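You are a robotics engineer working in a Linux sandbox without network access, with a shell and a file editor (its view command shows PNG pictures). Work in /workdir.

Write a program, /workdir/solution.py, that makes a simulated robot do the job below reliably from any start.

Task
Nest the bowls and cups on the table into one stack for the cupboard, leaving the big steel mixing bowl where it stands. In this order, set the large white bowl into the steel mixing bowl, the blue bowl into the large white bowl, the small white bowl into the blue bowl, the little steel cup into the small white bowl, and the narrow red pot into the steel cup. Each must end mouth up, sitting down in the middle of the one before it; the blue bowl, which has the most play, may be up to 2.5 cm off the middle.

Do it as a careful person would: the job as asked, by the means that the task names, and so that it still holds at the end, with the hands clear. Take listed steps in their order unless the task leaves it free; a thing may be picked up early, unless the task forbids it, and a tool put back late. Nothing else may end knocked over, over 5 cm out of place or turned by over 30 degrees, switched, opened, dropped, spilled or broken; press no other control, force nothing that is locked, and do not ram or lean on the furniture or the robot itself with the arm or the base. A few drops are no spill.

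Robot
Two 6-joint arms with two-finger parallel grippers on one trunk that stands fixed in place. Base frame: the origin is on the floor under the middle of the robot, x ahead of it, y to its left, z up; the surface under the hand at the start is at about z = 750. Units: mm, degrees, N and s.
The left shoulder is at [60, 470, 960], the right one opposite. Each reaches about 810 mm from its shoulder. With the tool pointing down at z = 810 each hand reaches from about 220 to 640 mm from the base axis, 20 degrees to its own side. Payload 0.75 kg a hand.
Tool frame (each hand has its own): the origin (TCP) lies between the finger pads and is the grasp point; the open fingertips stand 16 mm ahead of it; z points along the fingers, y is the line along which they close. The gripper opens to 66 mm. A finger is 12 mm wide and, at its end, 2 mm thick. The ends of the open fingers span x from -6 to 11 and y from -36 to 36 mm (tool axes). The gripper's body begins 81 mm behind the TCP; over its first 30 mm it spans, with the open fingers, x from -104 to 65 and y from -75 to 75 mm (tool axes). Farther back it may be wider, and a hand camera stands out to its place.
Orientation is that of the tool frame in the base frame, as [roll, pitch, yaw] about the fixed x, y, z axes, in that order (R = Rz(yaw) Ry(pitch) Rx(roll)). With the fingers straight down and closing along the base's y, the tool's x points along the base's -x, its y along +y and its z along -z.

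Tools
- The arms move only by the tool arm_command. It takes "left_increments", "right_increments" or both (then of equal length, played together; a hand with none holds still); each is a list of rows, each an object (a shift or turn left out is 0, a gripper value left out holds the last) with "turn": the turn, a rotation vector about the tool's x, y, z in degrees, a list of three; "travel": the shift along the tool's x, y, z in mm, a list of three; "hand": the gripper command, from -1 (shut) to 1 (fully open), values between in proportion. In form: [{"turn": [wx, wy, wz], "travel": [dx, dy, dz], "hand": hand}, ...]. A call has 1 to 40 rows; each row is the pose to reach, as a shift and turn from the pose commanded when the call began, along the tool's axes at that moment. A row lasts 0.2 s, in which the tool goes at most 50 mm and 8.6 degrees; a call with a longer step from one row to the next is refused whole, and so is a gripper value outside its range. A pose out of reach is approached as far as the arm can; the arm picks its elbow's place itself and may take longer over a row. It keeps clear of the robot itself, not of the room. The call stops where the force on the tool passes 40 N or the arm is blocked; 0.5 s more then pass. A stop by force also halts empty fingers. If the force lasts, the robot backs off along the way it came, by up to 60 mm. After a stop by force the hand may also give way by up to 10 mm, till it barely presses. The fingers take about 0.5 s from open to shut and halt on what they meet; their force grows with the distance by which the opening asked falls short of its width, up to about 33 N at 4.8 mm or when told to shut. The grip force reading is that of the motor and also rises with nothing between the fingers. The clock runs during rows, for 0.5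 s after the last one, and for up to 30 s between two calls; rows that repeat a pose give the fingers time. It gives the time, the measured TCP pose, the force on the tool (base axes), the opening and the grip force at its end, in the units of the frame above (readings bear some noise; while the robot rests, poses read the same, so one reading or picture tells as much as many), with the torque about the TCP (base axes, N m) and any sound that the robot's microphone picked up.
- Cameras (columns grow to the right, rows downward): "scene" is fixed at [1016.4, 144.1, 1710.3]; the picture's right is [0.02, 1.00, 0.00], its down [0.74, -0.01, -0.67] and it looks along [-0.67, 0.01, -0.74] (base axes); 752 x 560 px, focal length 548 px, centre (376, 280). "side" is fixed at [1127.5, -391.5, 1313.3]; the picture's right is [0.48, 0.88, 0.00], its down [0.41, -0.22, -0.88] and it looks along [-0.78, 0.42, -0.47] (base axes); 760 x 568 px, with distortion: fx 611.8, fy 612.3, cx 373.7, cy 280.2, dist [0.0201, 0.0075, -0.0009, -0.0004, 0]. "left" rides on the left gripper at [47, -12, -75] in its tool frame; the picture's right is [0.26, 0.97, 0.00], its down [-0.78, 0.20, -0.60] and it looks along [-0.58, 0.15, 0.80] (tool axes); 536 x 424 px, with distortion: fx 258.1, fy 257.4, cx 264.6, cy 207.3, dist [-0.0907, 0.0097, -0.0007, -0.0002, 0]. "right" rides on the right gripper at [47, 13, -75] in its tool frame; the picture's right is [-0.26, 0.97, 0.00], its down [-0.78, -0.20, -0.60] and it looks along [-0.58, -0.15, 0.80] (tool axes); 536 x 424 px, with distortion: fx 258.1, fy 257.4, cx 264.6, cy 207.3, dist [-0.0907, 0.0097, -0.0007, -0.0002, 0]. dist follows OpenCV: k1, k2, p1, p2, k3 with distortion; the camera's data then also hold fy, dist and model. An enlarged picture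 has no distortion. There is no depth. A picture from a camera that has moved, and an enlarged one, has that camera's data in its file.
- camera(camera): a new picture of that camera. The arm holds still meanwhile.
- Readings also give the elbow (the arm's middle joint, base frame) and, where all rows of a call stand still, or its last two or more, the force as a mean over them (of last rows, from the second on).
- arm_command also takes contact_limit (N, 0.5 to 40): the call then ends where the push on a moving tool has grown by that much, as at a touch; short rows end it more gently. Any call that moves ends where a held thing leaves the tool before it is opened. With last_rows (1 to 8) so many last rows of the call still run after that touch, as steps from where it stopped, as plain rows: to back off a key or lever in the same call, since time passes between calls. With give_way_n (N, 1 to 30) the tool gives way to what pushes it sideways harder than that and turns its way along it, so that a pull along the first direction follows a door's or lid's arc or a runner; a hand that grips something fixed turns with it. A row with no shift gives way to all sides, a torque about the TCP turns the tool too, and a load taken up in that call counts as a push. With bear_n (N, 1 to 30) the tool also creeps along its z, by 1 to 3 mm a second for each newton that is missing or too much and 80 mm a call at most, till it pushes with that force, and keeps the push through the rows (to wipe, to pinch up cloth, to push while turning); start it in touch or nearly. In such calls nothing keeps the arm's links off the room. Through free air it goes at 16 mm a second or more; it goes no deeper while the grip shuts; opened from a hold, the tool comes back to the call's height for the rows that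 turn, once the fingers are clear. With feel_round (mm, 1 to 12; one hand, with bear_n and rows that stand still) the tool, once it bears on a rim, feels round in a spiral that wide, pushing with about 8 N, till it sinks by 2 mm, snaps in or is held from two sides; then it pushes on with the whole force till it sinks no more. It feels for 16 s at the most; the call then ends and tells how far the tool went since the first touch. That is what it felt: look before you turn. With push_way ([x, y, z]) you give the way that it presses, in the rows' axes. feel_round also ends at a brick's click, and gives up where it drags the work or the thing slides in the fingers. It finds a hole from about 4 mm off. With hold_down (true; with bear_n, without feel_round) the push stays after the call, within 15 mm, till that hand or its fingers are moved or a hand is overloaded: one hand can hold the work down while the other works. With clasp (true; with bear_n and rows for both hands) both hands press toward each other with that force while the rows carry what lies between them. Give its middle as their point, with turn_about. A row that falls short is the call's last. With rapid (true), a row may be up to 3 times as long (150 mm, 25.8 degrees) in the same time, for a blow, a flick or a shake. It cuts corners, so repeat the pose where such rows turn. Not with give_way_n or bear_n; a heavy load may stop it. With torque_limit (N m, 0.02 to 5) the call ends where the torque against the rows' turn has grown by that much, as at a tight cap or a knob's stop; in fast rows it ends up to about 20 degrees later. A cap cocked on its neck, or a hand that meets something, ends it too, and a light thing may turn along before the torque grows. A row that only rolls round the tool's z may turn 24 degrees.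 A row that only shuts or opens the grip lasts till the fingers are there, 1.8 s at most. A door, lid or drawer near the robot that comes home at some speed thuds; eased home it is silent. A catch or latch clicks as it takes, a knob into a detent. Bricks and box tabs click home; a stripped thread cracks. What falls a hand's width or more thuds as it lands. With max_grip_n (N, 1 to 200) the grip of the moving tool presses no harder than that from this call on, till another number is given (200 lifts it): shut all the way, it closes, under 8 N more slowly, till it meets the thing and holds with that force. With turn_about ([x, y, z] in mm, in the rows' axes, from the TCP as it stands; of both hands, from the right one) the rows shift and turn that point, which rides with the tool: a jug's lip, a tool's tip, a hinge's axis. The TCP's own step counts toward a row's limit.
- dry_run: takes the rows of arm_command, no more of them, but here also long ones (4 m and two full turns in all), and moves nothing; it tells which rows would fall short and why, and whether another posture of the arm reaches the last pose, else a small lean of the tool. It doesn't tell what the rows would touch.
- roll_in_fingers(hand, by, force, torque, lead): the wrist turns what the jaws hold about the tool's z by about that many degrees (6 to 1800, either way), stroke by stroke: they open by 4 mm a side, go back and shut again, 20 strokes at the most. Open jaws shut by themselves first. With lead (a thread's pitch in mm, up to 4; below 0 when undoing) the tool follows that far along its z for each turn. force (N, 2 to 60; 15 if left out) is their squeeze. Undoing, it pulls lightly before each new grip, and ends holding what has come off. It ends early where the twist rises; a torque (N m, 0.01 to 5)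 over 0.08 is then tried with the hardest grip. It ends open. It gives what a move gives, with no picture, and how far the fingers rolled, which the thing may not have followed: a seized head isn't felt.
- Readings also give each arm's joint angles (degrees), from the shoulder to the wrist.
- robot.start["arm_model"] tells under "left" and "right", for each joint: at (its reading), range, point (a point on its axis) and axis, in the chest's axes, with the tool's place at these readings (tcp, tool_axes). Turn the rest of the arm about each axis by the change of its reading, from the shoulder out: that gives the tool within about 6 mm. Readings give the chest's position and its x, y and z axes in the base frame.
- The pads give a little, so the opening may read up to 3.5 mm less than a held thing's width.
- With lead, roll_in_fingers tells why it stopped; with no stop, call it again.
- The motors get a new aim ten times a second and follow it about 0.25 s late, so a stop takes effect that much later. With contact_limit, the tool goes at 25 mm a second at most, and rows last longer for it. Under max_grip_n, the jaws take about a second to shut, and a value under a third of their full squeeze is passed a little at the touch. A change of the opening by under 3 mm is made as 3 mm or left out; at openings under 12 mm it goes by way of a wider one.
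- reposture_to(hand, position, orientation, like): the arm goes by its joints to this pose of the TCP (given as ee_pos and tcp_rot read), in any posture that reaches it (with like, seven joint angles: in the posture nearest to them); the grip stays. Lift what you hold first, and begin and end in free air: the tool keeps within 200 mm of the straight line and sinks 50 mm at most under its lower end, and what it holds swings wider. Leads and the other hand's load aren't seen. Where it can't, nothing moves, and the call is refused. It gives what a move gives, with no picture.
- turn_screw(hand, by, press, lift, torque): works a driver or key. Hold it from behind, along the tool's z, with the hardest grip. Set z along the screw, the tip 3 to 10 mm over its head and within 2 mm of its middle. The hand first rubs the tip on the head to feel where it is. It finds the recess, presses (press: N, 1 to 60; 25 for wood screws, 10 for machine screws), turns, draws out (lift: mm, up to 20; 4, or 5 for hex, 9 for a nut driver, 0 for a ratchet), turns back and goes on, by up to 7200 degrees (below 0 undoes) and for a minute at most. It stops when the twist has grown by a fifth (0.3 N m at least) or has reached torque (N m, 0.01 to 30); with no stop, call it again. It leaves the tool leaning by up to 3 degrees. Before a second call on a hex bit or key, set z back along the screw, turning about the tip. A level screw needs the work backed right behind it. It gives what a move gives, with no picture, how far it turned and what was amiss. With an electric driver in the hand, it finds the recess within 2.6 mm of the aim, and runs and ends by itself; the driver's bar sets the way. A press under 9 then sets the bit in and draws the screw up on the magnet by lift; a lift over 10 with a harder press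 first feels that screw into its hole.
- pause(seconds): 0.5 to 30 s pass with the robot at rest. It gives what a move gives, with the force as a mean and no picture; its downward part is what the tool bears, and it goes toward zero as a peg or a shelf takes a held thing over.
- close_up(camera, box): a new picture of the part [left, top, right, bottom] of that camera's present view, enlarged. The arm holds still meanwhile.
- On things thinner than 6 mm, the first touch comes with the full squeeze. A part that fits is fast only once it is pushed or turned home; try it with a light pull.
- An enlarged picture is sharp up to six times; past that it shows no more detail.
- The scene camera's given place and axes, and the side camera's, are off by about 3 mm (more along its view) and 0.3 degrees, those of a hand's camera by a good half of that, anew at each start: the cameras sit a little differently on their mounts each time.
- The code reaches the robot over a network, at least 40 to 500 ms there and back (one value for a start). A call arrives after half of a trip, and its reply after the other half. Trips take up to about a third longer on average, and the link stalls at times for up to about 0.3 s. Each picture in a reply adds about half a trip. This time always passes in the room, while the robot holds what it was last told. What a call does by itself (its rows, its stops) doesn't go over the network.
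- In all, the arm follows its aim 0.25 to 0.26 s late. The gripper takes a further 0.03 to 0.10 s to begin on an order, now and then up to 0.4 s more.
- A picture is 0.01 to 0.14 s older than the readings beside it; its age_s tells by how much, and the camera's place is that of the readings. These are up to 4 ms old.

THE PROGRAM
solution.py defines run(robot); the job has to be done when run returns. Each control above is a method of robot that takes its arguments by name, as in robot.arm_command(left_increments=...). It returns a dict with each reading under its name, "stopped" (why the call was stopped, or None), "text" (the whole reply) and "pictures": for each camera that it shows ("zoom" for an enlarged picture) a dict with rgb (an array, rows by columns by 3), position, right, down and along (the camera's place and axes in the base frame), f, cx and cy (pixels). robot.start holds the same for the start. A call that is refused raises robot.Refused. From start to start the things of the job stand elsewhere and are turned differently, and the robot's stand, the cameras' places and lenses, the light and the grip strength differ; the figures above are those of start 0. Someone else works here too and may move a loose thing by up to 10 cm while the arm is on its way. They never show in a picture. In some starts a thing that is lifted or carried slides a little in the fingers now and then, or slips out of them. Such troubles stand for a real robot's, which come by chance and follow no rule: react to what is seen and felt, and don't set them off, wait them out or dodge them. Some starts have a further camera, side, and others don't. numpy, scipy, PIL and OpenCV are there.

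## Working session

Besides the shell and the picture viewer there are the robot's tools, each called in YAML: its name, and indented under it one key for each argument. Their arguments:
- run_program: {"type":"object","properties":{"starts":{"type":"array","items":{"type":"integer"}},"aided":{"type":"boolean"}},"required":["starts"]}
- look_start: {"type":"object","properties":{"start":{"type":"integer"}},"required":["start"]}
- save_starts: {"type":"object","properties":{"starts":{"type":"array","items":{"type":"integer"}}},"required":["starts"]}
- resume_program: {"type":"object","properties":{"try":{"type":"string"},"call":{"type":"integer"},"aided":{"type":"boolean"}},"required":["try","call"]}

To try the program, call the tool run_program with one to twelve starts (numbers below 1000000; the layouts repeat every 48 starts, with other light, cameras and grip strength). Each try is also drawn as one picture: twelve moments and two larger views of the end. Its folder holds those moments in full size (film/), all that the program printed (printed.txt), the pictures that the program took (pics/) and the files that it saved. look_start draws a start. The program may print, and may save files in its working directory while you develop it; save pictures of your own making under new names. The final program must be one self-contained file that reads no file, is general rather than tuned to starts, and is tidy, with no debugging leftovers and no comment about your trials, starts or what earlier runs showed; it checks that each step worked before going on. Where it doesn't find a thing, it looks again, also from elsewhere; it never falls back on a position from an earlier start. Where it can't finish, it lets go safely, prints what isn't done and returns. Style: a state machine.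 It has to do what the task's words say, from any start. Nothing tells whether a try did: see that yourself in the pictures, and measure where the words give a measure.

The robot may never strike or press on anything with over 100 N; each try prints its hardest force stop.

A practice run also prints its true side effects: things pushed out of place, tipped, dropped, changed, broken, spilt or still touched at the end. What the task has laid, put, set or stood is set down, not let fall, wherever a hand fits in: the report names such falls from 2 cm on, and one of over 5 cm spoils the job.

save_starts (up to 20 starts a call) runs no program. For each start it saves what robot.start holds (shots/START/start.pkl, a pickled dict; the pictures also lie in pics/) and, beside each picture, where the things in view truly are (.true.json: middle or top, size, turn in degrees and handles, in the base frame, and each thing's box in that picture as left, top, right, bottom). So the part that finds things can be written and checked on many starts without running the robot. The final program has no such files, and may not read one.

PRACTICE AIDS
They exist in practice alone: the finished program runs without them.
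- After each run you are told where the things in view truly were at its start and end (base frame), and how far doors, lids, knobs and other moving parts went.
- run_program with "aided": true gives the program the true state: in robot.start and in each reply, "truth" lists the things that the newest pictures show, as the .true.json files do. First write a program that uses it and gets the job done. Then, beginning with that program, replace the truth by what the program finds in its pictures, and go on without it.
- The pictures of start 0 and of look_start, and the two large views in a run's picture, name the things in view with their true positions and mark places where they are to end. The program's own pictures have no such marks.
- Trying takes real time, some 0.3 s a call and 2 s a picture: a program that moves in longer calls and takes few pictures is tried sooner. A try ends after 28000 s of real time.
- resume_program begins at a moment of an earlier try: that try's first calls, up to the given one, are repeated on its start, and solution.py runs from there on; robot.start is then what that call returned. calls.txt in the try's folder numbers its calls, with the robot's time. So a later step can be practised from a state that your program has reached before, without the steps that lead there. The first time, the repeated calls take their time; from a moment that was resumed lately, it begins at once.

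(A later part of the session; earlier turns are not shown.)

```bash
cd /workdir && cat src/c_arm.py
```

```text
# ------------------------------------------------------------------- the arms

SHOULDER = np.array([60.0, -470.0, 960.0])    # of the right arm; the left one is its mirror image
UPPER_ARM = np.array([60.0, 0.0, 300.0])
FOREARM, WRIST_TO_TCP = 300.0, 199.8
EASY_REACH, FULL_REACH = 565.0, 597.0         # shoulder to wrist
STRETCHED = 68.0                              # elbow angle
JOINT_RANGE = np.array([[-60, -60, 22, -120, 8, -171], [120, 68, 172, 120, 122, 171]])
COMPLIANCE = np.array([0, 0.25, 0.13, 1.0, 0.55, 2.0])    # degrees for each N m of load
IDLE_LAG = np.array([0, 1.5, 0.4, 0, 0, 0])               # reading less command of joints that don't pull
ARM_WEIGHT, MOST_BURDEN = 15.4, 11.2    # N as if at the wrist; N m against which the shoulder still rises
PARKED = np.array([-20.0, -25.0, 110.0, 0.0, 90.0, -90.0])
OVERLOOKS = np.array([[48, 0, 80, 0, 102, 48], [45, 20, 65, 0, 88, 45], [60, 15, 65, 0, 95, -30], [25, 10, 70, 0, 100, 25]], float)


class Trouble(Exception):
    """A step did not go as it should."""


def forward(joints):
    """Tool pose of the right arm."""
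    upper = turn(2, joints[0]) @ turn(1, joints[1])
    fore = upper @ turn(1, joints[2] - 90)
    tool = fore @ turn(0, joints[3]) @ turn(1, joints[4]) @ turn(0, joints[5]) @ turn(1, 90)
    return pose(tool, SHOULDER + upper @ UPPER_ARM + FOREARM * fore[:, 0] + WRIST_TO_TCP * tool[:, 2])


def wrist_of(tool):
    return tool[:3, 3] - WRIST_TO_TCP * tool[:3, 2] - SHOULDER


def inverse(tool):
    """Joint angles of the right arm, elbow up."""
    wrist = wrist_of(tool)
    upper, span = np.linalg.norm(UPPER_ARM), np.linalg.norm(wrist)
    cosines = [(upper ** 2 + span ** 2 - FOREARM ** 2) / (2 * upper * span),
               (upper ** 2 + FOREARM ** 2 - span ** 2) / (2 * upper * FOREARM), wrist[2] / span]
    at_shoulder, at_elbow, from_above = np.degrees(np.arccos(np.clip(cosines, -1, 1)))
    waist, crook = np.degrees(np.arctan2([wrist[1], UPPER_ARM[0]], [wrist[0], UPPER_ARM[2]]))
    shoulder, elbow = from_above - at_shoulder - crook, 180 - at_elbow + crook
    rest = (turn(2, waist) @ turn(1, shoulder + elbow - 90)).T @ tool[:3, :3] @ turn(1, -90)
    hand = np.arctan2([rest[1, 0], np.hypot(*rest[0, 1:]), rest[0, 1]], [-rest[2, 0], rest[0, 0], rest[0, 2]])
    return np.r_[waist, shoulder, elbow, np.degrees(hand)]


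def joint_room(joints):
    """Degrees to the nearest end of a joint's working range."""
    return float(np.minimum(joints - JOINT_RANGE[0], JOINT_RANGE[1] - joints).min())


def leg(start, end, pace, straight=True):
    """Joints, row by row, on an eased way on which the hand swings about the waist and a level load stays level."""
    motion = motion_between(forward(start), forward(end))
    rows = int(max(np.linalg.norm(motion[:3]) / pace, np.linalg.norm(motion[3:]) / min(pace / 4, 6))) + 1
    shares = np.minimum(np.arange(rows + 2) / (rows + 0.15), 1)
    first, last = (forward(np.r_[0, joints[1:]]) for joints in (start, end))
    whole_turn = motion_between(first, last)[3:]
    path = []
    for share in shares - 0.08 * np.sin(2 * np.pi * shares):
        between = start + share * (end - start)
        rotation = Rotation.from_rotvec(share * whole_turn, degrees=True).as_matrix() @ first[:3, :3]
        if straight:
            wrist = (1 - share) * wrist_of(first) + share * wrist_of(last)
        else:
            wrist = wrist_of(forward(np.r_[0, between[1:]]))
        path.append(np.r_[between[0], inverse(pose(rotation, SHOULDER + wrist + WRIST_TO_TCP * rotation[:, 2]))[1:]])


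def route(start, end, pace):
    """The legs of a move, at about pace mm a row.

    Where the shoulder and the elbow of a stretched arm turn against each other, their friction
    reads as a force that stops the call. There the joint that lifts the hand goes first.
    """
    path = leg(start, end, pace, straight=max(start[2], end[2]) > 54)
    opposed = np.diff(path[:, 1:3], axis=0).prod(1) < -1e-3
    rows = np.flatnonzero(opposed & (np.minimum(path[:-1, 2], path[1:, 2]) < STRETCHED))
    if len(rows) == 0:
        return [path]
    before, after = path[rows[0]], path[rows[-1] + 1]
    lifted = np.r_[after[0], np.minimum(before, after)[1:3], after[3:]]
    corner = inverse(shifted(forward(after), wrist_of(forward(lifted)) - wrist_of(forward(after)))).clip(*JOINT_RANGE)
    legs = ((start, before, True), (before, corner, False), (corner, after, False), (after, end, True))
    return [leg(a, b, pace, straight) for a, b, straight in legs if np.abs(a - b).max() > 0.01]


class Arm:
    """One arm: where its hand truly is, and moves that allow for its soft, sticking joints."""

    def __init__(self, robot, hand):
        self.robot, self.hand = robot, hand
        self.side = 1 if hand == "left" else -1
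        self.read(robot.start)
        self.commanded = self.joints - IDLE_LAG
        self.in_step = False    # whether the commanded joints are known for certain
        self.camera_mount = np.linalg.inv(self.as_read(self.joints)) @ camera_pose(robot.start["pictures"][hand])
        # What the readings miss: joint offsets, a shift along the tool's axes, and a drifting [shift, turn].
        self.errors = np.zeros(15)
        self.covariance = np.diag(np.r_[0.4, 0.4, 0.8, 1.5, 1.5, 2.5, [3.5] * 3, 6, 6, 2, [1.0] * 3] ** 2)
        self.looked_from = self.tool
        self.extra_lag = {1: np.zeros(6), -1: np.zeros(6)}
        self.held = None    # Rim, in the tool frame

    def mirrored(self, frame):
        mirror = np.diag([1, -self.side, 1, 1])
        return mirror @ frame @ mirror

    def as_read(self, joints):
        return self.mirrored(forward(joints))

    def true_pose(self, joints, errors):
        tool = self.as_read(joints + errors[:6])
        tool = shifted(tool, tool[:3, :3] @ errors[6:9])
        return twist(errors[9:], tool[:3, 3]) @ tool

    @property
    def tool(self):
        return self.true_pose(self.joints, self.errors)

    @property
    def load(self):
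        return self.held.moved(self.tool)

    @property
    def pinching(self):
        return 0.6 < self.gap < 15

    @property
    def limb(self):
        """Shoulder, elbow, wrist and the gripper's body."""
        tool = forward(self.joints)
        elbow = turn(2, self.joints[0]) @ turn(1, self.joints[1]) @ UPPER_ARM
        return np.array([SHOULDER, SHOULDER + elbow, SHOULDER + wrist_of(tool), apply(tool, (0, 0, -70))]) * [1, -self.side, 1]

    def plain(self, tool):
        """A true tool pose as the right arm's links would have to make it."""
        tool = twist(-self.errors[9:], tool[:3, 3]) @ tool
        return self.mirrored(shifted(tool, -tool[:3, :3] @ self.errors[6:9]))

    def joints_for(self, tool):
        return inverse(self.plain(tool)) - self.errors[:6]

    def span(self, tool):
        """From the shoulder to the wrist."""
        return wrist_of(self.plain(tool)) * [1, -self.side, 1]

    def leant(self, tool, pivot, reach):
        """The pose, leant about the pivot as far as it takes to bring the wrist within this reach."""
        for _ in range(3 if np.linalg.norm(self.span(tool)) > reach else 0):
            span = self.span(tool)
            lean = (np.linalg.norm(span) - reach) / (SHOULDER[2] + span[2] - pivot[2])
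            tool = twist(np.r_[0, 0, 0, np.degrees(lean) * unit(np.cross(span, UP))], pivot) @ tool
        return tool

    def raised(self, tool, offset):
        """The pose, shifted, and leant about the foot of its load so that the arm need not stretch further."""
        reach = np.clip(np.linalg.norm(self.span(tool)), EASY_REACH, FULL_REACH) + offset[2] / 70
        tool = shifted(tool, offset)
        return self.leant(tool, self.held.moved(tool).foot if self.held else tool[:3, 3], reach)

    def burden(self, tool, load):
        """The torque that the arm at this pose and its load put on the shoulder."""
        lever = load.centre * [1, -self.side, 1] - SHOULDER
        return (ARM_WEIGHT * np.hypot(*self.span(tool)[:2]) + load.vessel.weight * np.hypot(*lever[:2])) / 1000

    def spared(self, tool):
        """The pose, leant about the foot of a load too heavy for the shoulder, so that the shoulder need not rise."""
        load = self.held and self.held.moved(tool)
        if load and self.burden(tool, load) > MOST_BURDEN:
            for lean in np.arange(0, 5, 0.2):
                leant = twist(np.r_[0, 0, 0, lean * unit(np.cross(UP, self.span(tool)))], load.foot) @ tool
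                joints = self.joints_for(leant)
                if joints[1] > self.joints[1] - 0.05 and joint_room(joints) > -2:
                    return leant
        return tool

    def miss(self, tool):
        return distance_between(self.tool, self.spared(tool))

    def pose_doubt(self):
        """Covariance of the tool's [shift, turn], and how that depends on the errors."""
        tool = self.tool
        gone = np.linalg.norm(motion_between(self.looked_from, tool) * [1, 1, 1, 3, 3, 3])
        self.looked_from = tool
        self.unsettle(np.array([2.5, 2.5, 1.5, 0.4, 0.4, 0.3]) * np.clip(np.sqrt(gone / 200), 0.35, 1))
        sensitivity = np.column_stack([motion_between(tool, self.true_pose(self.joints, self.errors + 0.1 * nudge))
                                       for nudge in np.eye(15)]) * 10
        return sensitivity @ self.covariance @ sensitivity.T, sensitivity

    def unsettle(self, spread):
        self.covariance[9:, 9:] += np.diag(np.square(spread))

    def learn(self, motion, after, before, sensitivity):
        """Take in a picture's word that the tool lies off by this motion."""
        gain = self.covariance @ sensitivity.T @ np.linalg.inv(before)
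        self.errors += gain @ motion
        self.covariance -= 0.97 * gain @ (before - after) @ gain.T

    def read(self, reply):
        rotation = Rotation.from_euler("xyz", reply[self.hand + "_tcp_rot"], degrees=True).as_matrix()
        self.joints = inverse(self.mirrored(pose(rotation, reply[self.hand + "_ee_pos"])))
        self.gap = reply[self.hand + "_finger_gap"]

    def view(self):
        """A new picture from this hand's camera."""
        view = View(self.robot.camera(camera=self.hand)["pictures"][self.hand])
        self.joints = inverse(self.mirrored(view.frame @ np.linalg.inv(self.camera_mount)))
        view.frame = self.tool @ self.camera_mount
        view.mask_fingers(self.tool, self.gap)
        return view

    def usual_lag(self, joints, way):
        """Reading less command for joints that last turned this way (1 or -1)."""
        tool = self.as_read(joints)
        lag, reach = -0.19 * way * np.ones(6), np.hypot(*wrist_of(forward(joints))[:2])
        lag[1:3] = (reach / 700 - 0.38, 0) if way > 0 else (reach / 190 + 0.1, 0.8)
        if self.held:
            rise = [apply(self.as_read(joints + nudge) - tool, self.held.centre)[2] for nudge in np.eye(6)]
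            torque = -self.held.vessel.weight * np.degrees(rise) / 1000
            lag += COMPLIANCE * (torque - 0.35 * way * np.abs(torque))
        return lag

    def play(self, commands, gap=None):
        """Send joint commands as rows, with rows put between those that lie too far apart."""
        steps = [self.commanded]
        for joints in commands:
            motion = motion_between(self.as_read(steps[-1]), self.as_read(joints))
            parts = int(max(np.linalg.norm(motion[:3]) / 45, np.linalg.norm(motion[3:]) / 7.8)) + 1
            steps.extend(np.linspace(steps[-1], joints, parts + 1)[1:])
        for first in range(1, len(steps), 40):
            origin, rows = np.linalg.inv(self.as_read(self.commanded)), []
            for joints in steps[first:first + 40]:
                motion = motion_between(np.eye(4), origin @ self.as_read(joints))
                rows.append({"travel": motion[:3].tolist(), "turn": motion[3:].tolist()})
            if gap is not None:
                rows[0]["hand"] = gap / 33 - 1
            reply = self.robot.arm_command(**{self.hand + "_increments": rows})
            self.read(reply)
            self.commanded = joints
            if reply["stopped"] or "out of reach" in reply["text"]:
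                self.commanded, self.in_step = self.joints - IDLE_LAG, False
                raise Trouble(reply["stopped"] or f"out of the {self.hand} arm's reach")
            if self.held and not self.pinching:
                raise Trouble(f"the wall of the {self.held.vessel.name} is not between the fingers")

    def go(self, goal, pace, gap=None):
        """One move to these joints, each led by its lag."""
        legs = route(self.joints, goal, pace)
        if joint_room(np.vstack(legs)) < min(joint_room(self.joints), 0) - 3.5:
            raise Trouble(f"the {self.hand} arm cannot go there")
        commands, lag, last_ways = [], self.joints - self.commanded, np.zeros(6)
        for path in legs:
            ways, turned_at, rows = np.zeros(6), path[0], []
            for joints in path[1:]:
                turning = np.abs(joints - turned_at) > [0.05, 0.08, 0.12, 0.15, 0.15, 0.3]
                ways = np.where(turning, np.sign(joints - turned_at), ways)
                turned_at = np.where(turning, joints, turned_at)
                ahead, back = (self.usual_lag(joints, way) + self.extra_lag[way] for way in (1, -1))
                # Of shoulder and elbow, the one that rests pulls a little the way that the other turns.
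                lag[1:3] = ((ahead + back) / 2 + 0.3 * ways[1:3].sum() * (ahead - back))[1:3]
                lag = np.select([ways > 0, ways < 0], [ahead, back], lag)
                rows.append(joints - lag)
            # The first row takes up the slack of joints that reverse, so that all set off together.
            commands += [rows[0] - (path[1] - path[0])] + rows
            last_ways = np.where(ways == 0, last_ways, ways)
        if goal[2] < STRETCHED:
            # The last row eases the shoulder's pull against its friction; it stays where it is.
            lag[1] = (ahead + back)[1] / 2
            commands.append(goal - lag)
        self.play(commands, gap)
        for way in (1, -1):
            gain = np.select([last_ways == way, last_ways == -way], [0.4, 0.25])
            self.extra_lag[way] = np.clip(self.extra_lag[way] + gain * (self.joints - goal), -0.8, 0.8)

    def move(self, tool, pace=30, within=None, gap=None):
        """Bring the hand to a true pose; with within (mm), trim till it is that near."""
        for _ in range(5):
            self.go(self.joints_for(self.spared(tool)), pace, gap)
            if within is None or self.miss(tool) < within:
                break

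    def withdraw(self, offset, pace):
        """Take the empty hand off by this offset, as nearly as its joints allow."""
        self.go(self.joints_for(self.raised(self.tool, offset)).clip(*JOINT_RANGE), pace)

    def set_gap(self, gap):
        self.play([self.commanded] * 2, gap)

    def take_load(self, held):
        """Note that a vessel (or None) now hangs in the fingers."""
        weight = sum(rim.vessel.weight for rim in (held, self.held) if rim)
        self.unsettle(weight * np.array([0.3, 0.3, 0.7, 0.2, 0.2, 0.05]))
        self.held = held
        self.extra_lag = {1: np.zeros(6), -1: np.zeros(6)}

    def get_in_step(self):
        """Empty and in free air: make the commanded pose known again, by one move to a pose given outright."""
        if not self.in_step:
            goal = self.joints - self.usual_lag(self.joints, -1)
            tool = self.as_read(goal)
            angles = Rotation.from_matrix(tool[:3, :3]).as_euler("xyz", degrees=True)
            self.read(self.robot.reposture_to(hand=self.hand, position=tool[:3, 3].tolist(), orientation=angles.tolist(),
                                              like=np.insert(goal, 2, 0).tolist()))
            self.commanded, self.in_step = goal, True
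            self.extra_lag = {1: np.zeros(6), -1: np.zeros(6)}
```

```bash
cd /workdir && cat src/d_plan.py
```

```text
# ------------------------------------------------------------------- planning

STACK_TOP = TABLE_Z + MIXING_BOWL.height
CARRY_Z = STACK_TOP + 28     # of a carried vessel's foot
TRAVEL_Z = STACK_TOP + 70    # of the TCP of an empty hand
WIDE_OPEN, OPENING, LOOSENED = 66, 30, 13   # finger gaps: to look past them, to take a wall, to let it go
SELF_RIGHTING = 22.0                        # tilt from which any of the vessels settles on its foot
TIPPING_DEPTH = 20.0                        # of the fingertips under the top of a rim that they push
MOST_LACK = 14.0                            # of reach, that leaning a vessel on its seat may make up for

BODY = np.array([(x, y, -81) for x in (-30, 0, 30) for y in range(-75, 76, 15)]
                + [(x, y, z) for x, z in ((54, -70), (65, -84), (-50, -105), (-70, -104), (-87, -98), (-104, -92))
                   for y in (-22, 0, 22)], float)
FINGER_BACK = np.array([[np.interp(-z, -np.array(FINGER)[:, 0], np.array(FINGER)[:, column]) for column in (edge, 3)] + [z]
                        for z in range(-58, 3, 4) for edge in (1, 2)])


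def clearance(tool, rims, gap):
    """Room round the hand's body and round its fingers, from these vessels, the table and the robot's stand."""
    fingers = apply(tool, np.vstack([(FINGER_BACK + [0, gap / 2, 0]) * [1, side, 1] for side in (1, -1)]))
    body = apply(tool, BODY)
    x, y, z = np.vstack([body, fingers]).T
    from_base = np.hypot(x - SHOULDER[0], np.abs(y) + SHOULDER[1])
    fixed = [np.hypot(np.maximum(beside, 0), np.maximum(above, 0)).min()
             for beside, above in ((x - SHELF_EDGE_X, z - SHELF_TOP_Z), (from_base - 115, z - SHELF_TOP_Z - 12),
                                   (from_base - 85, z - SHOULDER[2]), (0 * x, z - TABLE_Z))]
    return (min(fixed + [rim.distance(body, tool[:3, 3]) for rim in rims]),
            min([rim.distance(fingers, tool[:3, 3]) for rim in rims], default=np.inf))


@dataclass(frozen=True, eq=False)
class Pinch:
    """A way to take a vessel by its wall."""
    arm: Arm
    outward: np.ndarray    # from the vessel's middle toward the fingers
    swing: float           # degrees by which the fingers slant along the wall, which adds reach
    bite: float

    def wall(self, rim):
        """The pinched point of the rim, and the axes of a hand that points straight down the wall."""
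        vessel = rim.vessel
        outward = unit(self.outward - (self.outward @ rim.axis) * rim.axis)
        down = -unit(rim.axis + np.tan(np.radians(vessel.lean)) * outward)
        along = self.arm.side * np.cross(outward, rim.axis)
        return pose(np.column_stack([along, np.cross(down, along), down]),
                    rim.centre + (0.985 * vessel.radius - vessel.lip / 2) * outward)

    def tool(self, rim, clear=None):
        """The tool pose that holds the rim or, with clear, has its fingertips that far over it."""
        slant = turn(1, self.swing)
        tips = np.array([0.6 * self.bite * np.tan(np.radians(self.swing)), 0, self.bite if clear is None else -clear])
        return self.wall(rim) @ pose(slant, tips - slant @ FINGERTIPS)

    def resembles(self, other):
        return self.arm is other.arm and angle_between(self.outward, other.outward) + abs(self.swing - other.swing) < 35

    def lookout(self, rim):
        """Where the hand stops on its way to look at the vessel."""
        tool = self.tool(rim, clear=20)
        return self.arm.raised(tool, max(TRAVEL_Z - tool[2, 3], 70) * UP)


def seat_in(container, vessel):
    """The rim of a vessel that sits in the middle of the container."""
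    return Rim(vessel, container.foot + (vessel.seat + vessel.height) * container.axis, container.axis)


def entry_height(vessel):
    """From this height over its seat down, a vessel has to be on the container's axis."""
    return STEEL_CUP.height + 12 if vessel is RED_POT else 45


def carried_to(tool, held, goal, spin=0.0, rock=0.0):
    """The tool pose that brings the held rim to the goal.

    It is turned least from the given pose, then spun about the goal's axis, and then rocked
    on the far edge of the vessel's foot, which draws the outer finger off the container's wall.
    The foot is set short of the middle by as much as it slides when the vessel rocks back.
    """
    rim = held.moved(tool)
    upright = Rotation.align_vectors([goal.axis], [rim.axis])[0]
    rotation = (Rotation.from_rotvec(spin * goal.axis, degrees=True) * upright).as_matrix()
    there = pose(rotation, goal.centre - rotation @ rim.centre) @ tool
    hinge = unit(np.cross(there[:3, 3] - goal.centre, goal.axis))
    edge = goal.foot + goal.vessel.outline[0][1] * np.cross(hinge, goal.axis) + 20 * goal.axis
    return twist(np.r_[0, 0, 0, rock * hinge], edge) @ there


def strain(arm, tools, room):
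    """A cost for working at these poses with this much room round the hand; infinite where it can't be done."""
    joints = np.array([arm.joints_for(tool) for tool in tools])
    body_room, finger_room = room
    if joint_room(joints) < 0 or body_room < 4 or finger_room < -8:
        return np.inf
    return (max(52 - joints[:, 2].min(), 0) ** 2 / 15 + max(joints[:, 2].max() - 155, 0)
            + max(25 - joints[:, 4].min(), 0) + max(10 - joint_room(joints), 0) * 2
            + np.abs(joints[:, 3]).max() / 10 + max(30 - body_room, 0) ** 2 / 10 + max(9 - finger_room, 0) ** 2)


@dataclass(frozen=True, eq=False)
class Setting:
    """A way to set a held vessel on its seat."""
    cost: float
    tool: np.ndarray
    joints: np.ndarray
    rock: float
    short: float    # mm that it has to stop over the seat, where the hand fits in no further


def setting_options(arm, tool, held, seat, rims, most_spin=176):
    """The settings for a vessel that is held like this, best first."""
    options, vessel = [], seat.vessel
    for short in (0, 5, 10):
        for spin in range(-most_spin, most_spin + 1, 8):
            for rock in np.linspace(0, vessel.rock, 7 if vessel.rock else 1):
                level = shifted(carried_to(tool, held, seat, spin, rock), (vessel.short + short) * seat.axis)
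                lack = np.linalg.norm(arm.span(level)) - FULL_REACH
                if lack > MOST_LACK:
                    break
                there = arm.leant(level, seat.foot, FULL_REACH)
                joints = arm.joints_for(there)
                if joint_room(joints) < 0:
                    break
                cost = (strain(arm, [there], clearance(there, rims, LOOSENED))
                        + abs(joints[5] + 90) / 10 + rock + 16 * short + 3 * max(lack, 0))
                if np.isfinite(cost):
                    options.append(Setting(cost, there, joints, rock, vessel.short + short))
        if any(setting.cost < 16 * (short + 5) for setting in options):
            break
    return sorted(options, key=lambda setting: setting.cost)


def can_travel(arm, *tools):
    """Whether the joints let the hand go from over each of these poses to over the next."""
    joints = [arm.joints_for(arm.raised(tool, max(CARRY_Z + 70 - tool[2, 3], 0) * UP)) for tool in tools]
    return all(joint_room(leg(start, end, 60)) > -2 for start, end in zip(joints, joints[1:]))


def plan_setting(arm, seat, rims, most_spin=176):
    """The best setting for what the arm holds, or None."""
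    options = setting_options(arm, arm.tool, arm.held, seat, rims, most_spin)
    return next((setting for setting in options if can_travel(arm, arm.tool, setting.tool)), None)


def pinch_options(arm, swing, bite, rim, seat, others, failed):
    """Costs, pinches round the rim, and settings that take the vessel to its seat."""
    vessel, outward = rim.vessel, seat.spokes(1)[0]
    sample = Pinch(arm, outward, swing, bite).tool(seat)
    drooping = seat.moved(twist(np.r_[0, 0, 0, (-1 if vessel.narrow else 3) * np.cross(outward, seat.axis)], sample[:3, 3]))
    settings = setting_options(arm, sample, drooping.moved(np.linalg.inv(sample)), seat, others)[:30]
    for outward in rim.spokes(36) if settings else []:
        pinch = Pinch(arm, outward, swing, bite)
        tool = pinch.tool(rim)
        joints, spare = arm.joints_for(tool), MOST_BURDEN - arm.burden(tool, rim)
        if joint_room(joints) >= 0 and spare > -0.3:
            cost = (strain(arm, [tool, pinch.tool(rim, clear=30)], clearance(tool, others, OPENING))
                    + 0.5 * abs(swing - (24 if vessel.narrow else 0)) + 5 * vessel.weight * (vessel.bite - bite)
                    + 30 * max(0.9 - spare, 0) + 25 * sum(pinch.resembles(other) for other in failed))
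            for setting in settings if np.isfinite(cost) else []:
                yield cost + setting.cost + abs(setting.joints[5] - joints[5]) / 30, pinch, setting


def plan_pinch(arms, rim, seat, rims, failed=()):
    """The best way to take this vessel to its seat, or None.

    It shuns pinches like those that have failed, and bites less deep only where room is short.
    """
    others = [other for other in rims if other.vessel is not rim.vessel]
    near = [arm for arm in arms if np.linalg.norm((rim.centre * [1, -arm.side, 1] - SHOULDER)[:2]) < 780]
    options, best = [], None
    for bite in (rim.vessel.bite, rim.vessel.bite - 6):
        options += [option for arm in near for swing in range(0, 43, 6)
                    for option in pinch_options(arm, swing, bite, rim, seat, others, failed)]
        for cost, pinch, setting in sorted(options, key=lambda option: option[0])[:400]:
            way_in = clearance(pinch.tool(rim, clear=16), others, OPENING)
            if min(way_in) > 0 and can_travel(pinch.arm, pinch.arm.as_read(PARKED), pinch.tool(rim), setting.tool):
                best = pinch
                break
        if best and cost < 70:
            break
    return best


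def pointing(fingertips, heading, slant, lean=0, roll=0):
    """A tool pose that slants toward this heading and leans across it; unless it is rolled, its camera is on that side."""
    rotation = turn(2, heading) @ turn(0, lean) @ turn(1, slant) @ turn(0, 180) @ turn(2, roll)
    return pose(rotation, fingertips - rotation @ FINGERTIPS)


def easiest(options, others, gap):
    """Of these (cost, arm, tool poses), the arm and poses with the least cost and strain, or None."""
    options = [(cost, arm, tools) for cost, arm, tools in options
               if joint_room(arm.joints_for(tools[0])) > 0 and np.linalg.norm(arm.span(tools[0])) < EASY_REACH + 15]
    totals = [cost + strain(arm, tools, np.min([clearance(tool, others, gap) for tool in tools], axis=0))
              for cost, arm, tools in options]
    ranked = [options[index][1:] for index in np.argsort(totals) if np.isfinite(totals[index])]
    return next(((arm, tools) for arm, tools in ranked if can_travel(arm, arm.as_read(PARKED), tools[0])), None)


def plan_view(arms, place, heading, others):
    """The arm, and its one pose, from which to look at a place on the table from this side."""
    back = turn(2, heading)[:, 0]
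    options = [(cost, arm, [pointing(np.r_[(place + distance * back)[:2], TRAVEL_Z - 16], heading, slant)])
               for arm in arms for cost, slant, distance in ((0, 25, 105), (8, 12, 110), (16, 0, 120), (24, 25, 60), (32, 0, 80))]
    return easiest(options, others, WIDE_OPEN)


def room_for(rim, others):
    """How far a vessel is from the others and from the robot's shelf."""
    return min([rim.surface[:, 0].min() - SHELF_EDGE_X] + [other.distance(rim.surface, rim.middle) for other in others])


def rolling_up(rim):
    """The rims of a fallen vessel as it rolls back onto its foot."""
    rims = [rim]
    for tilt in np.r_[np.linspace(rim.tilt, SELF_RIGHTING, 6)[1:], 0]:
        last, turned = rims[-1], lying(rim.vessel, rims[-1].middle, rim.heading, tilt)
        rolled = np.radians(last.tilt - tilt) * ((last.middle[2] + turned.middle[2]) / 2 - TABLE_Z)
        rims.append(lying(rim.vessel, last.middle - rolled * turn(2, rim.heading)[:, 0], rim.heading, tilt))
    return rims


def plan_tipping(arms, rim, others, table, room=0):
    """The arm and poses for fingertips that push the top of a fallen vessel's rim back till it rolls onto its foot.

    It has to get there with this much room from other things and from the corners (x, y) of the known table.
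    """
    rims, ahead = rolling_up(rim), turn(2, rim.heading)[:, 0]
    standing = rims.pop()
    if min(room_for(standing, others), *(standing.foot[:2] - table[0]), *(table[1] - standing.foot[:2])) < room:
        return None
    way = [rim.centre + rim.vessel.radius * unit(UP - rim.axis[2] * rim.axis) - TIPPING_DEPTH * UP for rim in rims]
    way = [way[0] + (12 + max(room, 0) / 2) * ahead + rise * UP for rise in (TRAVEL_Z - 16 - way[0][2], 45, 0)] + way
    options = [((30 - slant + abs(lean)) / 2 + roll / 18, arm,
                [pointing(tips + (9 - 0.25 * slant) * ahead, rim.heading, slant, lean, roll) for tips in way])
               for arm, slant, lean, roll in product(arms, (30, 15, 0), (0, -20, 20, -36, 36), (0, 180))]
    return easiest(options, others, LOOSENED)


def plan_dragging(arms, rim, others, table):
    """The arm and poses that clasp a fallen cup from above and drag it to where there is room to tip it."""
    steps = range(-120, 121, 30)
    motions = np.array([(x, y, 0, 0, 0, spin) for x, y, spin in product(steps, steps, steps[1:-1])], float)
    clasps = []
    for arm, level, slant, lean, roll in product(arms, (15, 28, 55), (0, -20, 20), (0, -15, 15), (0, 180)):
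        tool = pointing(rim.foot + level * rim.axis, rim.heading, slant, lean, roll)
        tools = [shifted(tool, -back * tool[:3, 2]) for back in (150, 62, 7)]
        if clearance(tools[-1], others, WIDE_OPEN)[1] > 3 and easiest([(0, arm, tools)], others, WIDE_OPEN):
            clasps.append((abs(level - 28) + abs(slant) + 2 * abs(lean), arm, tools))
    for motion in sorted(motions, key=np.linalg.norm) if clasps else []:
        way = [twist(motion * [share, share, 0, 0, 0, share ** 2], rim.middle) for share in (0.3, 0.6, 0.8, 1)]
        if (min(room_for(rim.moved(step), others) for step in way) > min(room_for(rim, others) - 2, 5)
                and plan_tipping(arms, rim.moved(way[-1]), others, table, room=30)):
            plan = easiest([(cost, arm, tools + [step @ tools[-1] for step in way]) for cost, arm, tools in clasps],
                           others, WIDE_OPEN)
            if plan:
                return plan
    return None
```

```bash
cd /workdir && cat src/b_vision.py
```

```text
# --------------------------------------------------------------------- vision

# Sections of a finger, and of what bears it, in the tool frame: z, least x, most x, thickness.
FINGER = ((16, -5, 7, 2), (-10, -12, 13, 15), (-30, -19, 19, 22), (-42, -22, 24, 32), (-58, -28, 27, 30))
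FINGERTIPS = np.array([0.0, 0.0, FINGER[0][0]])
CARRIAGE = (-72, -28, 24, 45)
CUP_FLOOR = (71.0, 32.0)    # depth under the rim, and radius
LYING_MERIT = 0.26          # that it takes to believe in a vessel on its side


def ramp(value, low, high):
    return np.clip((value - low) / (high - low), 0, 1)


def camera_pose(picture):
    axes = np.column_stack([picture["right"], picture["down"], picture["along"]])
    return pose(Rotation.from_matrix(axes).as_matrix(), picture["position"])


class View:
    """A picture with its camera, and the colour and edge maps made from it."""

    def __init__(self, picture):
        self.frame = camera_pose(picture)
        self.focal = np.array([picture["f"], picture.get("fy", picture["f"])])
        self.middle = np.array([picture["cx"], picture["cy"]]) - 0.5
        self.dist = picture.get("dist", np.zeros(5))
        self.rgb = cv2.GaussianBlur(np.asarray(picture["rgb"], np.float32), (0, 0), 0.7)
        self.size = np.array(self.rgb.shape[1::-1])
        self.clear = np.pad(np.ones(self.size[::-1] - 6, np.uint8), 3)
        red, green, blue = cv2.split(self.rgb)
        least, most = self.rgb.min(2), self.rgb.max(2)
        grey = ramp((most - least) / (most + 10), 0.42, 0.25)
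        # How well a pixel matches a colour, and a shade in which a rim of that colour stands out.
        self.match = {
            "steel": grey,
            "white": grey * ramp(least, 70, 120),
            "blue": ramp((blue - red) / (most + 10), 0.02, 0.2),
            "red": ramp((red - green) / (most + 10), 0.25, 0.45)
            * ramp((green - blue) / (most - least + 5), 0.32, 0.2),
        }
        self.shade = {"steel": least, "white": least, "blue": blue - 0.8 * red,
                      "red": red - 1.6 * green + 0.6 * blue, "light": self.rgb.mean(2)}
        self._slopes = {}

    @property
    def eye(self):
        return self.frame[:3, 3]

    def project(self, points):
        local = (points - self.eye) @ self.frame[:3, :3]
        depth = np.maximum(local[..., 2], 0.5 * np.hypot(local[..., 0], local[..., 1]) + 1e-6)
        x, y = local[..., 0] / depth, local[..., 1] / depth
        k1, k2, p1, p2, k3 = self.dist
        r2 = x * x + y * y
        gain = 1 + r2 * (k1 + r2 * (k2 + r2 * k3)) + 2 * (p1 * y + p2 * x)
        return np.stack([x * gain + p2 * r2, y * gain + p1 * r2], -1) * self.focal + self.middle

    def along_sight(self, rim, rise):
        """The rim that lies this much higher and shows at the same place."""
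        sight = rim.centre - self.eye
        return replace(rim, centre=rim.centre + sight * rise / sight[2])

    def mask_fingers(self, tool, gap):
        for side in (1, -1):
            sections = [self.project(apply(tool, [(x, side * (gap / 2 + y), z)
                                                  for x in (least, most) for y in (0, thickness)]))
                        for z, least, most, thickness in (*FINGER, CARRIAGE)]
            for pair in zip(sections, sections[1:]):
                hull = cv2.convexHull(np.vstack(pair).astype(np.int32))
                cv2.fillConvexPoly(self.clear, hull, 0)
                cv2.polylines(self.clear, [hull], True, 0, 16)

    def mask_limb(self, points, width):
        thickness = width * self.focal[0] / np.linalg.norm(points - self.eye, axis=1).min()
        cv2.polylines(self.clear, [self.project(points).astype(np.int32)], False, 0, int(thickness))

    def at(self, image, pixels):
        index = np.clip(np.rint(pixels).astype(int), 0, self.size - 1)
        return image[index[..., 1], index[..., 0]]

    def sees(self, points, obstacles):
        sight = self.eye - points
        over_shelf = points[..., 0] + sight[..., 0] * np.maximum(SHELF_TOP_Z - points[..., 2], 0) / np.maximum(sight[..., 2], 1)
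        seen = (self.at(self.clear, self.project(points)) > 0) & (over_shelf > SHELF_EDGE_X)
        for rim in obstacles:
            seen &= ~rim.hides(self.eye, points)
        return seen

    def slope(self, shade, spread=0):
        """Gradient of a shade; with a spread, levelled to about unit size and smeared."""
        if (shade, spread) not in self._slopes:
            slope = np.dstack([cv2.Sobel(self.shade[shade], -1, *way, scale=1 / 8) for way in ((1, 0), (0, 1))])
            if spread:
                slope /= np.linalg.norm(slope, axis=2, keepdims=True) + 6
                slope = cv2.GaussianBlur(slope, (0, 0), spread) * np.float32(np.hypot(1, 0.7 * spread))
            self._slopes[shade, spread] = slope
        return self._slopes[shade, spread]


@dataclass
class Contour:
    """Visible points of one edge of a rim, with normals that point off the rim's top."""
    shade: str
    colour: str
    worth: float
    points: np.ndarray
    pixels: np.ndarray
    normals: np.ndarray
    share: float


def contours(view, rim, obstacles, count=96):
    """The outer and the inner edge of a rim and, in the steel cup, the edge of its bright floor."""
    vessel, spokes = rim.vessel, rim.spokes(count)
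    others = [other for other in obstacles if other.vessel is not vessel]
    circles = [(0, vessel.radius, 1, vessel.colour, 1.0),
               (0, vessel.radius - vessel.lip, -1, "light", 1.0 if vessel.narrow else 0.3)]
    if vessel is STEEL_CUP:
        circles.append((*CUP_FLOOR, 1, "light", 0.9))
    edges = []
    for depth, radius, way, shade, worth in circles:
        points = rim.centre - depth * rim.axis + radius * spokes
        pixels = view.project(points)
        along = view.project(points + np.cross(rim.axis, spokes)) - pixels
        normals = unit(along[:, ::-1] * [1, -1])
        across = ((view.project(points + spokes) - pixels) * normals).sum(1, keepdims=True)
        normals *= way * np.sign(across)
        if depth:
            sight = view.eye - points
            at_mouth = points + sight * depth / (sight @ rim.axis)[:, None]
            seen = view.sees(points, others) & (rim.cylindrical(at_mouth)[1] < vessel.radius - 5)
        else:
            seen = view.sees(points, others) & view.sees(points + 1.5 * way * spokes, others)
            # Blur pushes the two edges of a rim apart where it is thinner than three pixels.
            pixels = pixels + normals * 0.25 * np.maximum(3 - vessel.lip * np.abs(across), 0)
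        edges.append(Contour(shade, vessel.colour, worth, points[seen], pixels[seen], normals[seen], seen.mean()))
    return edges


def edge_candidates(view, edge, reach, keep=4):
    """Offsets along the normals, and weights, of the likeliest edges near a contour."""
    steps = np.arange(-reach - 1, reach + 2)
    probes = (edge.pixels[:, None] + steps[:, None] * edge.normals[:, None]).astype(np.float32)
    slope = cv2.remap(view.slope(edge.shade), probes, None, cv2.INTER_LINEAR)
    fall = -(slope * edge.normals[:, None]).sum(2)
    square = ramp(fall / (np.linalg.norm(slope, axis=2) + 1e-3), 0.8, 0.96)
    colour = np.maximum(*(view.at(view.match[edge.colour], probes - back * edge.normals[:, None]) for back in (1, 3)))
    strength = np.maximum(fall - 1, 0)
    weight = strength / (strength + 5) * square * (0.25 + 0.75 * colour) * view.at(view.clear, probes)
    before, here, after = fall[:, :-2], fall[:, 1:-1], fall[:, 2:]
    weight = weight[:, 1:-1] * ((here >= before) & (here > after))
    offset = steps[1:-1] + np.clip(0.5 * (after - before) / np.maximum(2 * here - before - after, 1e-3), -1, 1)
    best = np.argsort(-weight, axis=1)[:, :keep]
    return np.take_along_axis(offset, best, 1), np.take_along_axis(weight, best, 1)


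def pixel_flow(view, points, pivot):
    """How the points' pixels move with a small [shift, turn] about the pivot."""
    nudges = [np.broadcast_to(axis, points.shape) for axis in np.eye(3)]
    nudges += [np.radians(np.cross(axis, points - pivot)) for axis in np.eye(3)]
    return np.moveaxis(view.project(points + 0.1 * np.array(nudges)) - view.project(points), 0, -1) * 10


def support(view, rim, obstacles):
    """The share of a rim that is in view, and how well the picture's edges bear it out."""
    edges = [edge for edge in contours(view, rim, obstacles) if edge.worth == 1 and len(edge.points) > 3]
    scores = [0.0]
    for edge in edges:
        offset, weight = edge_candidates(view, edge, 4)
        slack = 1.2 + 0.4 * view.focal[0] / np.linalg.norm(edge.points - view.eye, axis=1, keepdims=True)
        scores.append(float(np.mean((ramp(weight, 0.05, 0.35) * (np.abs(offset) < slack)).max(1))))
    return (edges[0].share if edges else 0.0), max(scores)


def best_guesses(view, edges, flows, spread, keep=40):
    """Of many random motions (in standard deviations), those that lay the contours on edges."""
    random = np.random.default_rng(0)
    guesses = random.normal(size=(2500, flows[0].shape[2])) * random.uniform(0.2, 1.4, (2500, 1))
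    score = -0.25 * (guesses ** 2).sum(1)
    for edge, flow in zip(edges, flows):
        if edge.worth == 1:
            pixels = edge.pixels[::2] + np.moveaxis(flow[::2] @ guesses.T, 2, 0)
            fall = -(view.at(view.slope(edge.shade, spread), pixels) * edge.normals[::2]).sum(2)
            score += (np.clip(fall, 0, 0.8) * view.at(view.clear, pixels)).sum(1)
    return np.vstack([np.zeros(guesses.shape[1]), guesses[np.argsort(-score)[:keep]]])


def fit_rims(view, rims, obstacles, pivot, doubt):
    """The [shift, turn] about the pivot that lays the rims on the picture's edges, and its covariance.

    The columns of doubt are the motions by which they may be off, one standard deviation each.
    """
    estimate, stiffness = np.zeros(doubt.shape[1]), np.eye(doubt.shape[1])
    for stage, widths in enumerate(((5, 4, 3, 2.5, 2, 1.5, 1.5), (2.5, 2, 1.5, 1.2), (1.2, 1.0, 1.0))):
        motion = twist(doubt @ estimate, pivot)
        placed = [rim.moved(motion) for rim in rims]
        edges = [edge for rim in placed for edge in contours(view, rim, placed + obstacles) if len(edge.points) > 3]
        if not edges:
            break
        flows = [pixel_flow(view, edge.points, apply(motion, pivot)) @ doubt for edge in edges]
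        jacobian = np.vstack([np.einsum("ni,nip->np", edge.normals, flow) for edge, flow in zip(edges, flows)])
        trials, reach = estimate[None], 6
        if stage == 0:
            reach = int(np.clip(3 * np.median(np.linalg.norm(jacobian, axis=1)), 6, 45))
            trials = best_guesses(view, edges, flows, 4 if reach > 15 else 2)
        found = [edge_candidates(view, edge, reach, keep=6) for edge in edges]
        offset = np.vstack([pair[0] for pair in found])
        weight = np.vstack([pair[1] for pair in found])
        worth = np.concatenate([np.full(len(edge.points), edge.worth) for edge in edges])
        for width in np.minimum(widths, reach / 3):
            miss = offset - ((trials - estimate) @ jacobian.T)[..., None]
            pull = weight * np.exp(-0.5 * (miss / width) ** 2)
            total = pull.sum(2)
            trust = 0.5 * worth * total / (total + 0.25) / width ** 2
            weighted = trust[:, None] * jacobian.T
            push = weighted @ ((pull * miss).sum(2) / (total + 1e-9))[..., None] - trials[..., None]
            normal = weighted @ jacobian + np.eye(len(estimate))
            trials = trials + np.linalg.solve(normal, push)[..., 0]
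        best = np.argmax(np.log1p(pull.max(2) / 0.25) @ worth - (trials ** 2).sum(1))
        estimate, stiffness = trials[best], normal[best]
    return doubt @ estimate, doubt @ np.linalg.solve(stiffness, doubt.T)


def refit(view, rim, obstacles, doubt, pivot=None):
    """One rim, fitted by itself; doubt is a matrix as for fit_rims, or its diagonal."""
    doubt = np.diag(doubt) if np.ndim(doubt) == 1 else doubt
    others = [other for other in obstacles if other.vessel is not rim.vessel]
    pivot = rim.centre if pivot is None else pivot
    return rim.moved(twist(fit_rims(view, [rim], others, pivot, doubt)[0], pivot))


def refit_from_afar(view, rim, obstacles, pivot, spread, tilt):
    """One rim (None if the picture doesn't bear it out), and by how much its size makes it seem higher.

    A far camera tells little of depth, so the pivot keeps its height.
    """
    others = [other for other in obstacles if other.vessel is not rim.vessel]
    rise, best = 0.0, 0.0
    for _ in range(2):
        motion = fit_rims(view, [rim], others, pivot, np.diag([spread, spread, 5, tilt, tilt, 0]))[0]
        found = rim.moved(twist(motion, pivot))
        share, borne = support(view, found, others)
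        if share > 0.25 and borne > max(0.6, best + 0.04):
            rim, pivot, rise, best = found, pivot + motion[:3], rise + motion[2], borne
        else:
            tilt *= 3
    return (view.along_sight(rim, -rise) if best else None), rise


def disc(rim, rings=(0.4, 0.8)):
    """Points on rings, at these shares of the rim's radius from its middle."""
    return np.vstack([share * rim.vessel.radius * rim.spokes(int(14 * share)) for share in rings])


def filling(view, rim, centres, obstacles, rings=(0.4, 0.8)):
    """For the rim put at each of the centres, how much of its mouth shows its colour."""
    points = centres[..., None, :] + disc(rim, rings)
    seen = view.sees(points, obstacles)
    match = view.at(view.match[rim.vessel.colour], view.project(points))
    return (match * seen).sum(-1) / np.maximum(seen.sum(-1), 5)


def free_centres(rim, others, span, step):
    """A grid of places within span (x, y) of the rim, save those that other vessels take up."""
    xs, ys = np.meshgrid(*(np.arange(-reach, reach + 1, step) for reach in span))
    centres = rim.centre + np.column_stack([xs.ravel(), ys.ravel(), np.zeros(xs.size)])
    for other in others:
        if abs(other.foot[2] - rim.foot[2]) < 3:
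            room = 0.75 * (other.vessel.radius + rim.vessel.radius)
            centres = centres[np.linalg.norm((centres - other.centre)[:, :2], axis=1) > room]
    return centres


def search(view, rim, obstacles, span):
    """Look for an upright vessel within span (x, y) of a rim. Gives the best place and its merit."""
    vessel = rim.vessel
    others = [other for other in obstacles if other.vessel is not vessel]
    step = max(3.0, vessel.radius / 14)
    centres = free_centres(rim, others, span, step)
    centres = centres[filling(view, rim, centres, []) > 0.35]
    spokes = rim.spokes(24)
    points = centres[:, None] + vessel.radius * spokes
    seen = view.sees(points, others)
    pixels = view.project(points)
    normals = unit(view.project(points + spokes) - pixels)
    spread = int(np.clip(0.6 * step * view.focal[0] / np.linalg.norm(rim.centre - view.eye), 1, 4))
    fall = -(view.at(view.slope(vessel.colour, spread), pixels) * normals).sum(2)
    if vessel is STEEL_CUP:
        inner = view.project(points - vessel.lip * spokes) - normals
        fall = np.maximum(fall, (view.at(view.slope("light", spread), inner) * normals).sum(2))
    score = (np.clip(fall, 0, 0.6) * seen).sum(1) / (seen.sum(1) + 6)
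    best, merit = None, 0.0
    for _ in range(5):
        if not np.any(score > 0.1):
            break
        centre = centres[np.argmax(score)]
        score[np.linalg.norm(centres - centre, axis=1) < 0.4 * vessel.radius] = 0
        found = refit(view, replace(rim, centre=centre), others, [step, step, 1, 0, 0, 0])
        share, borne = support(view, found, others)
        value = borne * ramp(share, 0.1, 0.5) * ramp(filling(view, found, found.centre, others), 0.2, 0.7)
        if value > merit:
            best, merit = found, float(value)
    return best, merit



def patchiness(view, rim, places, others):
    """How clearly the picture shows, at each of the places, a patch of the colour and size of this rim's vessel."""
    round_it = np.hypot(1, rim.vessel.height / rim.vessel.radius / 2) * np.array([1.1, 1.35])
    inside, outside = (filling(view, rim, places, others, rings) for rings in ((0.3, 0.6, 0.9), round_it))
    return np.maximum(inside - outside, 0)


def lying(vessel, place, heading, tilt):
    """The rim of a vessel that rests on the table at this tilt."""
    axis = turn(2, heading) @ turn(1, tilt) @ UP
    return Rim(vessel, np.r_[(place + vessel.height / 2 * axis)[:2], TABLE_Z + vessel.rim_height(tilt)], axis)


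def lying_contours(view, rim, others):
    """Shades, points and normals of the edges of a vessel on its side: its silhouette, and the ends of its bright wall."""
    vessel, spokes = rim.vessel, rim.spokes(36)
    hull = rim.surface[cv2.convexHull(view.project(rim.surface).astype(np.float32), returnPoints=False).ravel()]
    outline = np.vstack([np.linspace(start, end, int(np.linalg.norm(end - start) / 11) + 1, endpoint=False)
                         for start, end in zip(hull, np.roll(hull, -1, axis=0))])
    loops = [("blue" if vessel.colour == "steel" else vessel.colour, outline, outline - rim.middle, True)]
    if vessel.narrow:
        loops += [("steel", rim.foot + level * rim.axis + radius * spokes, (level - 1) * rim.axis,
                   spokes @ unit(view.eye - rim.middle) > 0.3) for level, radius in vessel.outline]
    edges = []
    for shade, points, outward, facing in loops:
        pixels, seen = view.project(points), view.sees(points, others) & facing
        normals = unit((np.roll(pixels, -1, axis=0) - np.roll(pixels, 1, axis=0))[:, ::-1] * [1, -1])
        normals *= np.sign(((view.project(points + unit(outward)) - pixels) * normals).sum(1, keepdims=True))
        edges.append((shade, points[seen], normals[seen]))
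    return edges


def search_lying(views, guesses, others, span):
    """The guessed rim, shifted by up to span, that lies best on the edges of all these views, and its merit."""
    shifts = free_centres(guesses[0], [], (span, span), span / 8) - guesses[0].centre
    fits = []
    for rim in guesses:
        falls = np.hstack([-(view.at(view.slope(shade, 3), view.project(points + shifts[:, None])) * normals).sum(2)
                           for view in views for shade, points, normals in lying_contours(view, rim, others)])
        merits = np.clip(falls, 0, 0.7).sum(1) / (falls.shape[1] + 20)
        fits.append((replace(rim, centre=rim.centre + shifts[np.argmax(merits)]), merits.max()))
    return max(fits, key=lambda fit: fit[1])


def hollowness(view, rim, others):
    """Over 0 where the picture looks into this rim's mouth, under 0 where it shows the even shade of a foot there."""
    points = rim.centre + disc(rim, (0.3, 0.4, 0.5, 0.6, 0.7))
    seen = view.sees(points, others)
    if seen.mean() < 0.6:
        return 0.0
    low, high = np.percentile(view.at(view.shade["light"], view.project(points[seen])), (15, 70))
    return ramp(rim.axis @ unit(view.eye - rim.centre), 0.2, 0.5) * (ramp((high - low) / (high + 2), 0, 0.26) - 0.5)


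def search_fallen(views, vessel, place, others):
    """The rim of a vessel that lies or leans about this place, or None."""
    flat = 90 - vessel.lean
    guesses = [lying(vessel, place, heading, tilt) for heading in range(0, 360, 15) for tilt in np.linspace(20, flat, 5)]
    rim = search_lying(views, guesses, others, 32)[0]
    guesses = [lying(vessel, rim.middle, rim.heading + spin, flat if rim.tilt > 80 else rim.tilt + lean)
               for spin in range(-9, 10, 3) for lean in (-8, -4, 0, 4, 8)]
    rim, merit = search_lying(views, guesses, others, 10)
    if vessel is RED_POT:    # it tapers too little for its outline to tell its ends apart
        ends = [rim, lying(vessel, rim.middle, rim.heading + 180, rim.tilt)][:2 if rim.tilt > 80 else 1]
        rim = max(ends, key=lambda end: sum(hollowness(view, end, others) for view in views))
    return rim if merit > LYING_MERIT else None
```

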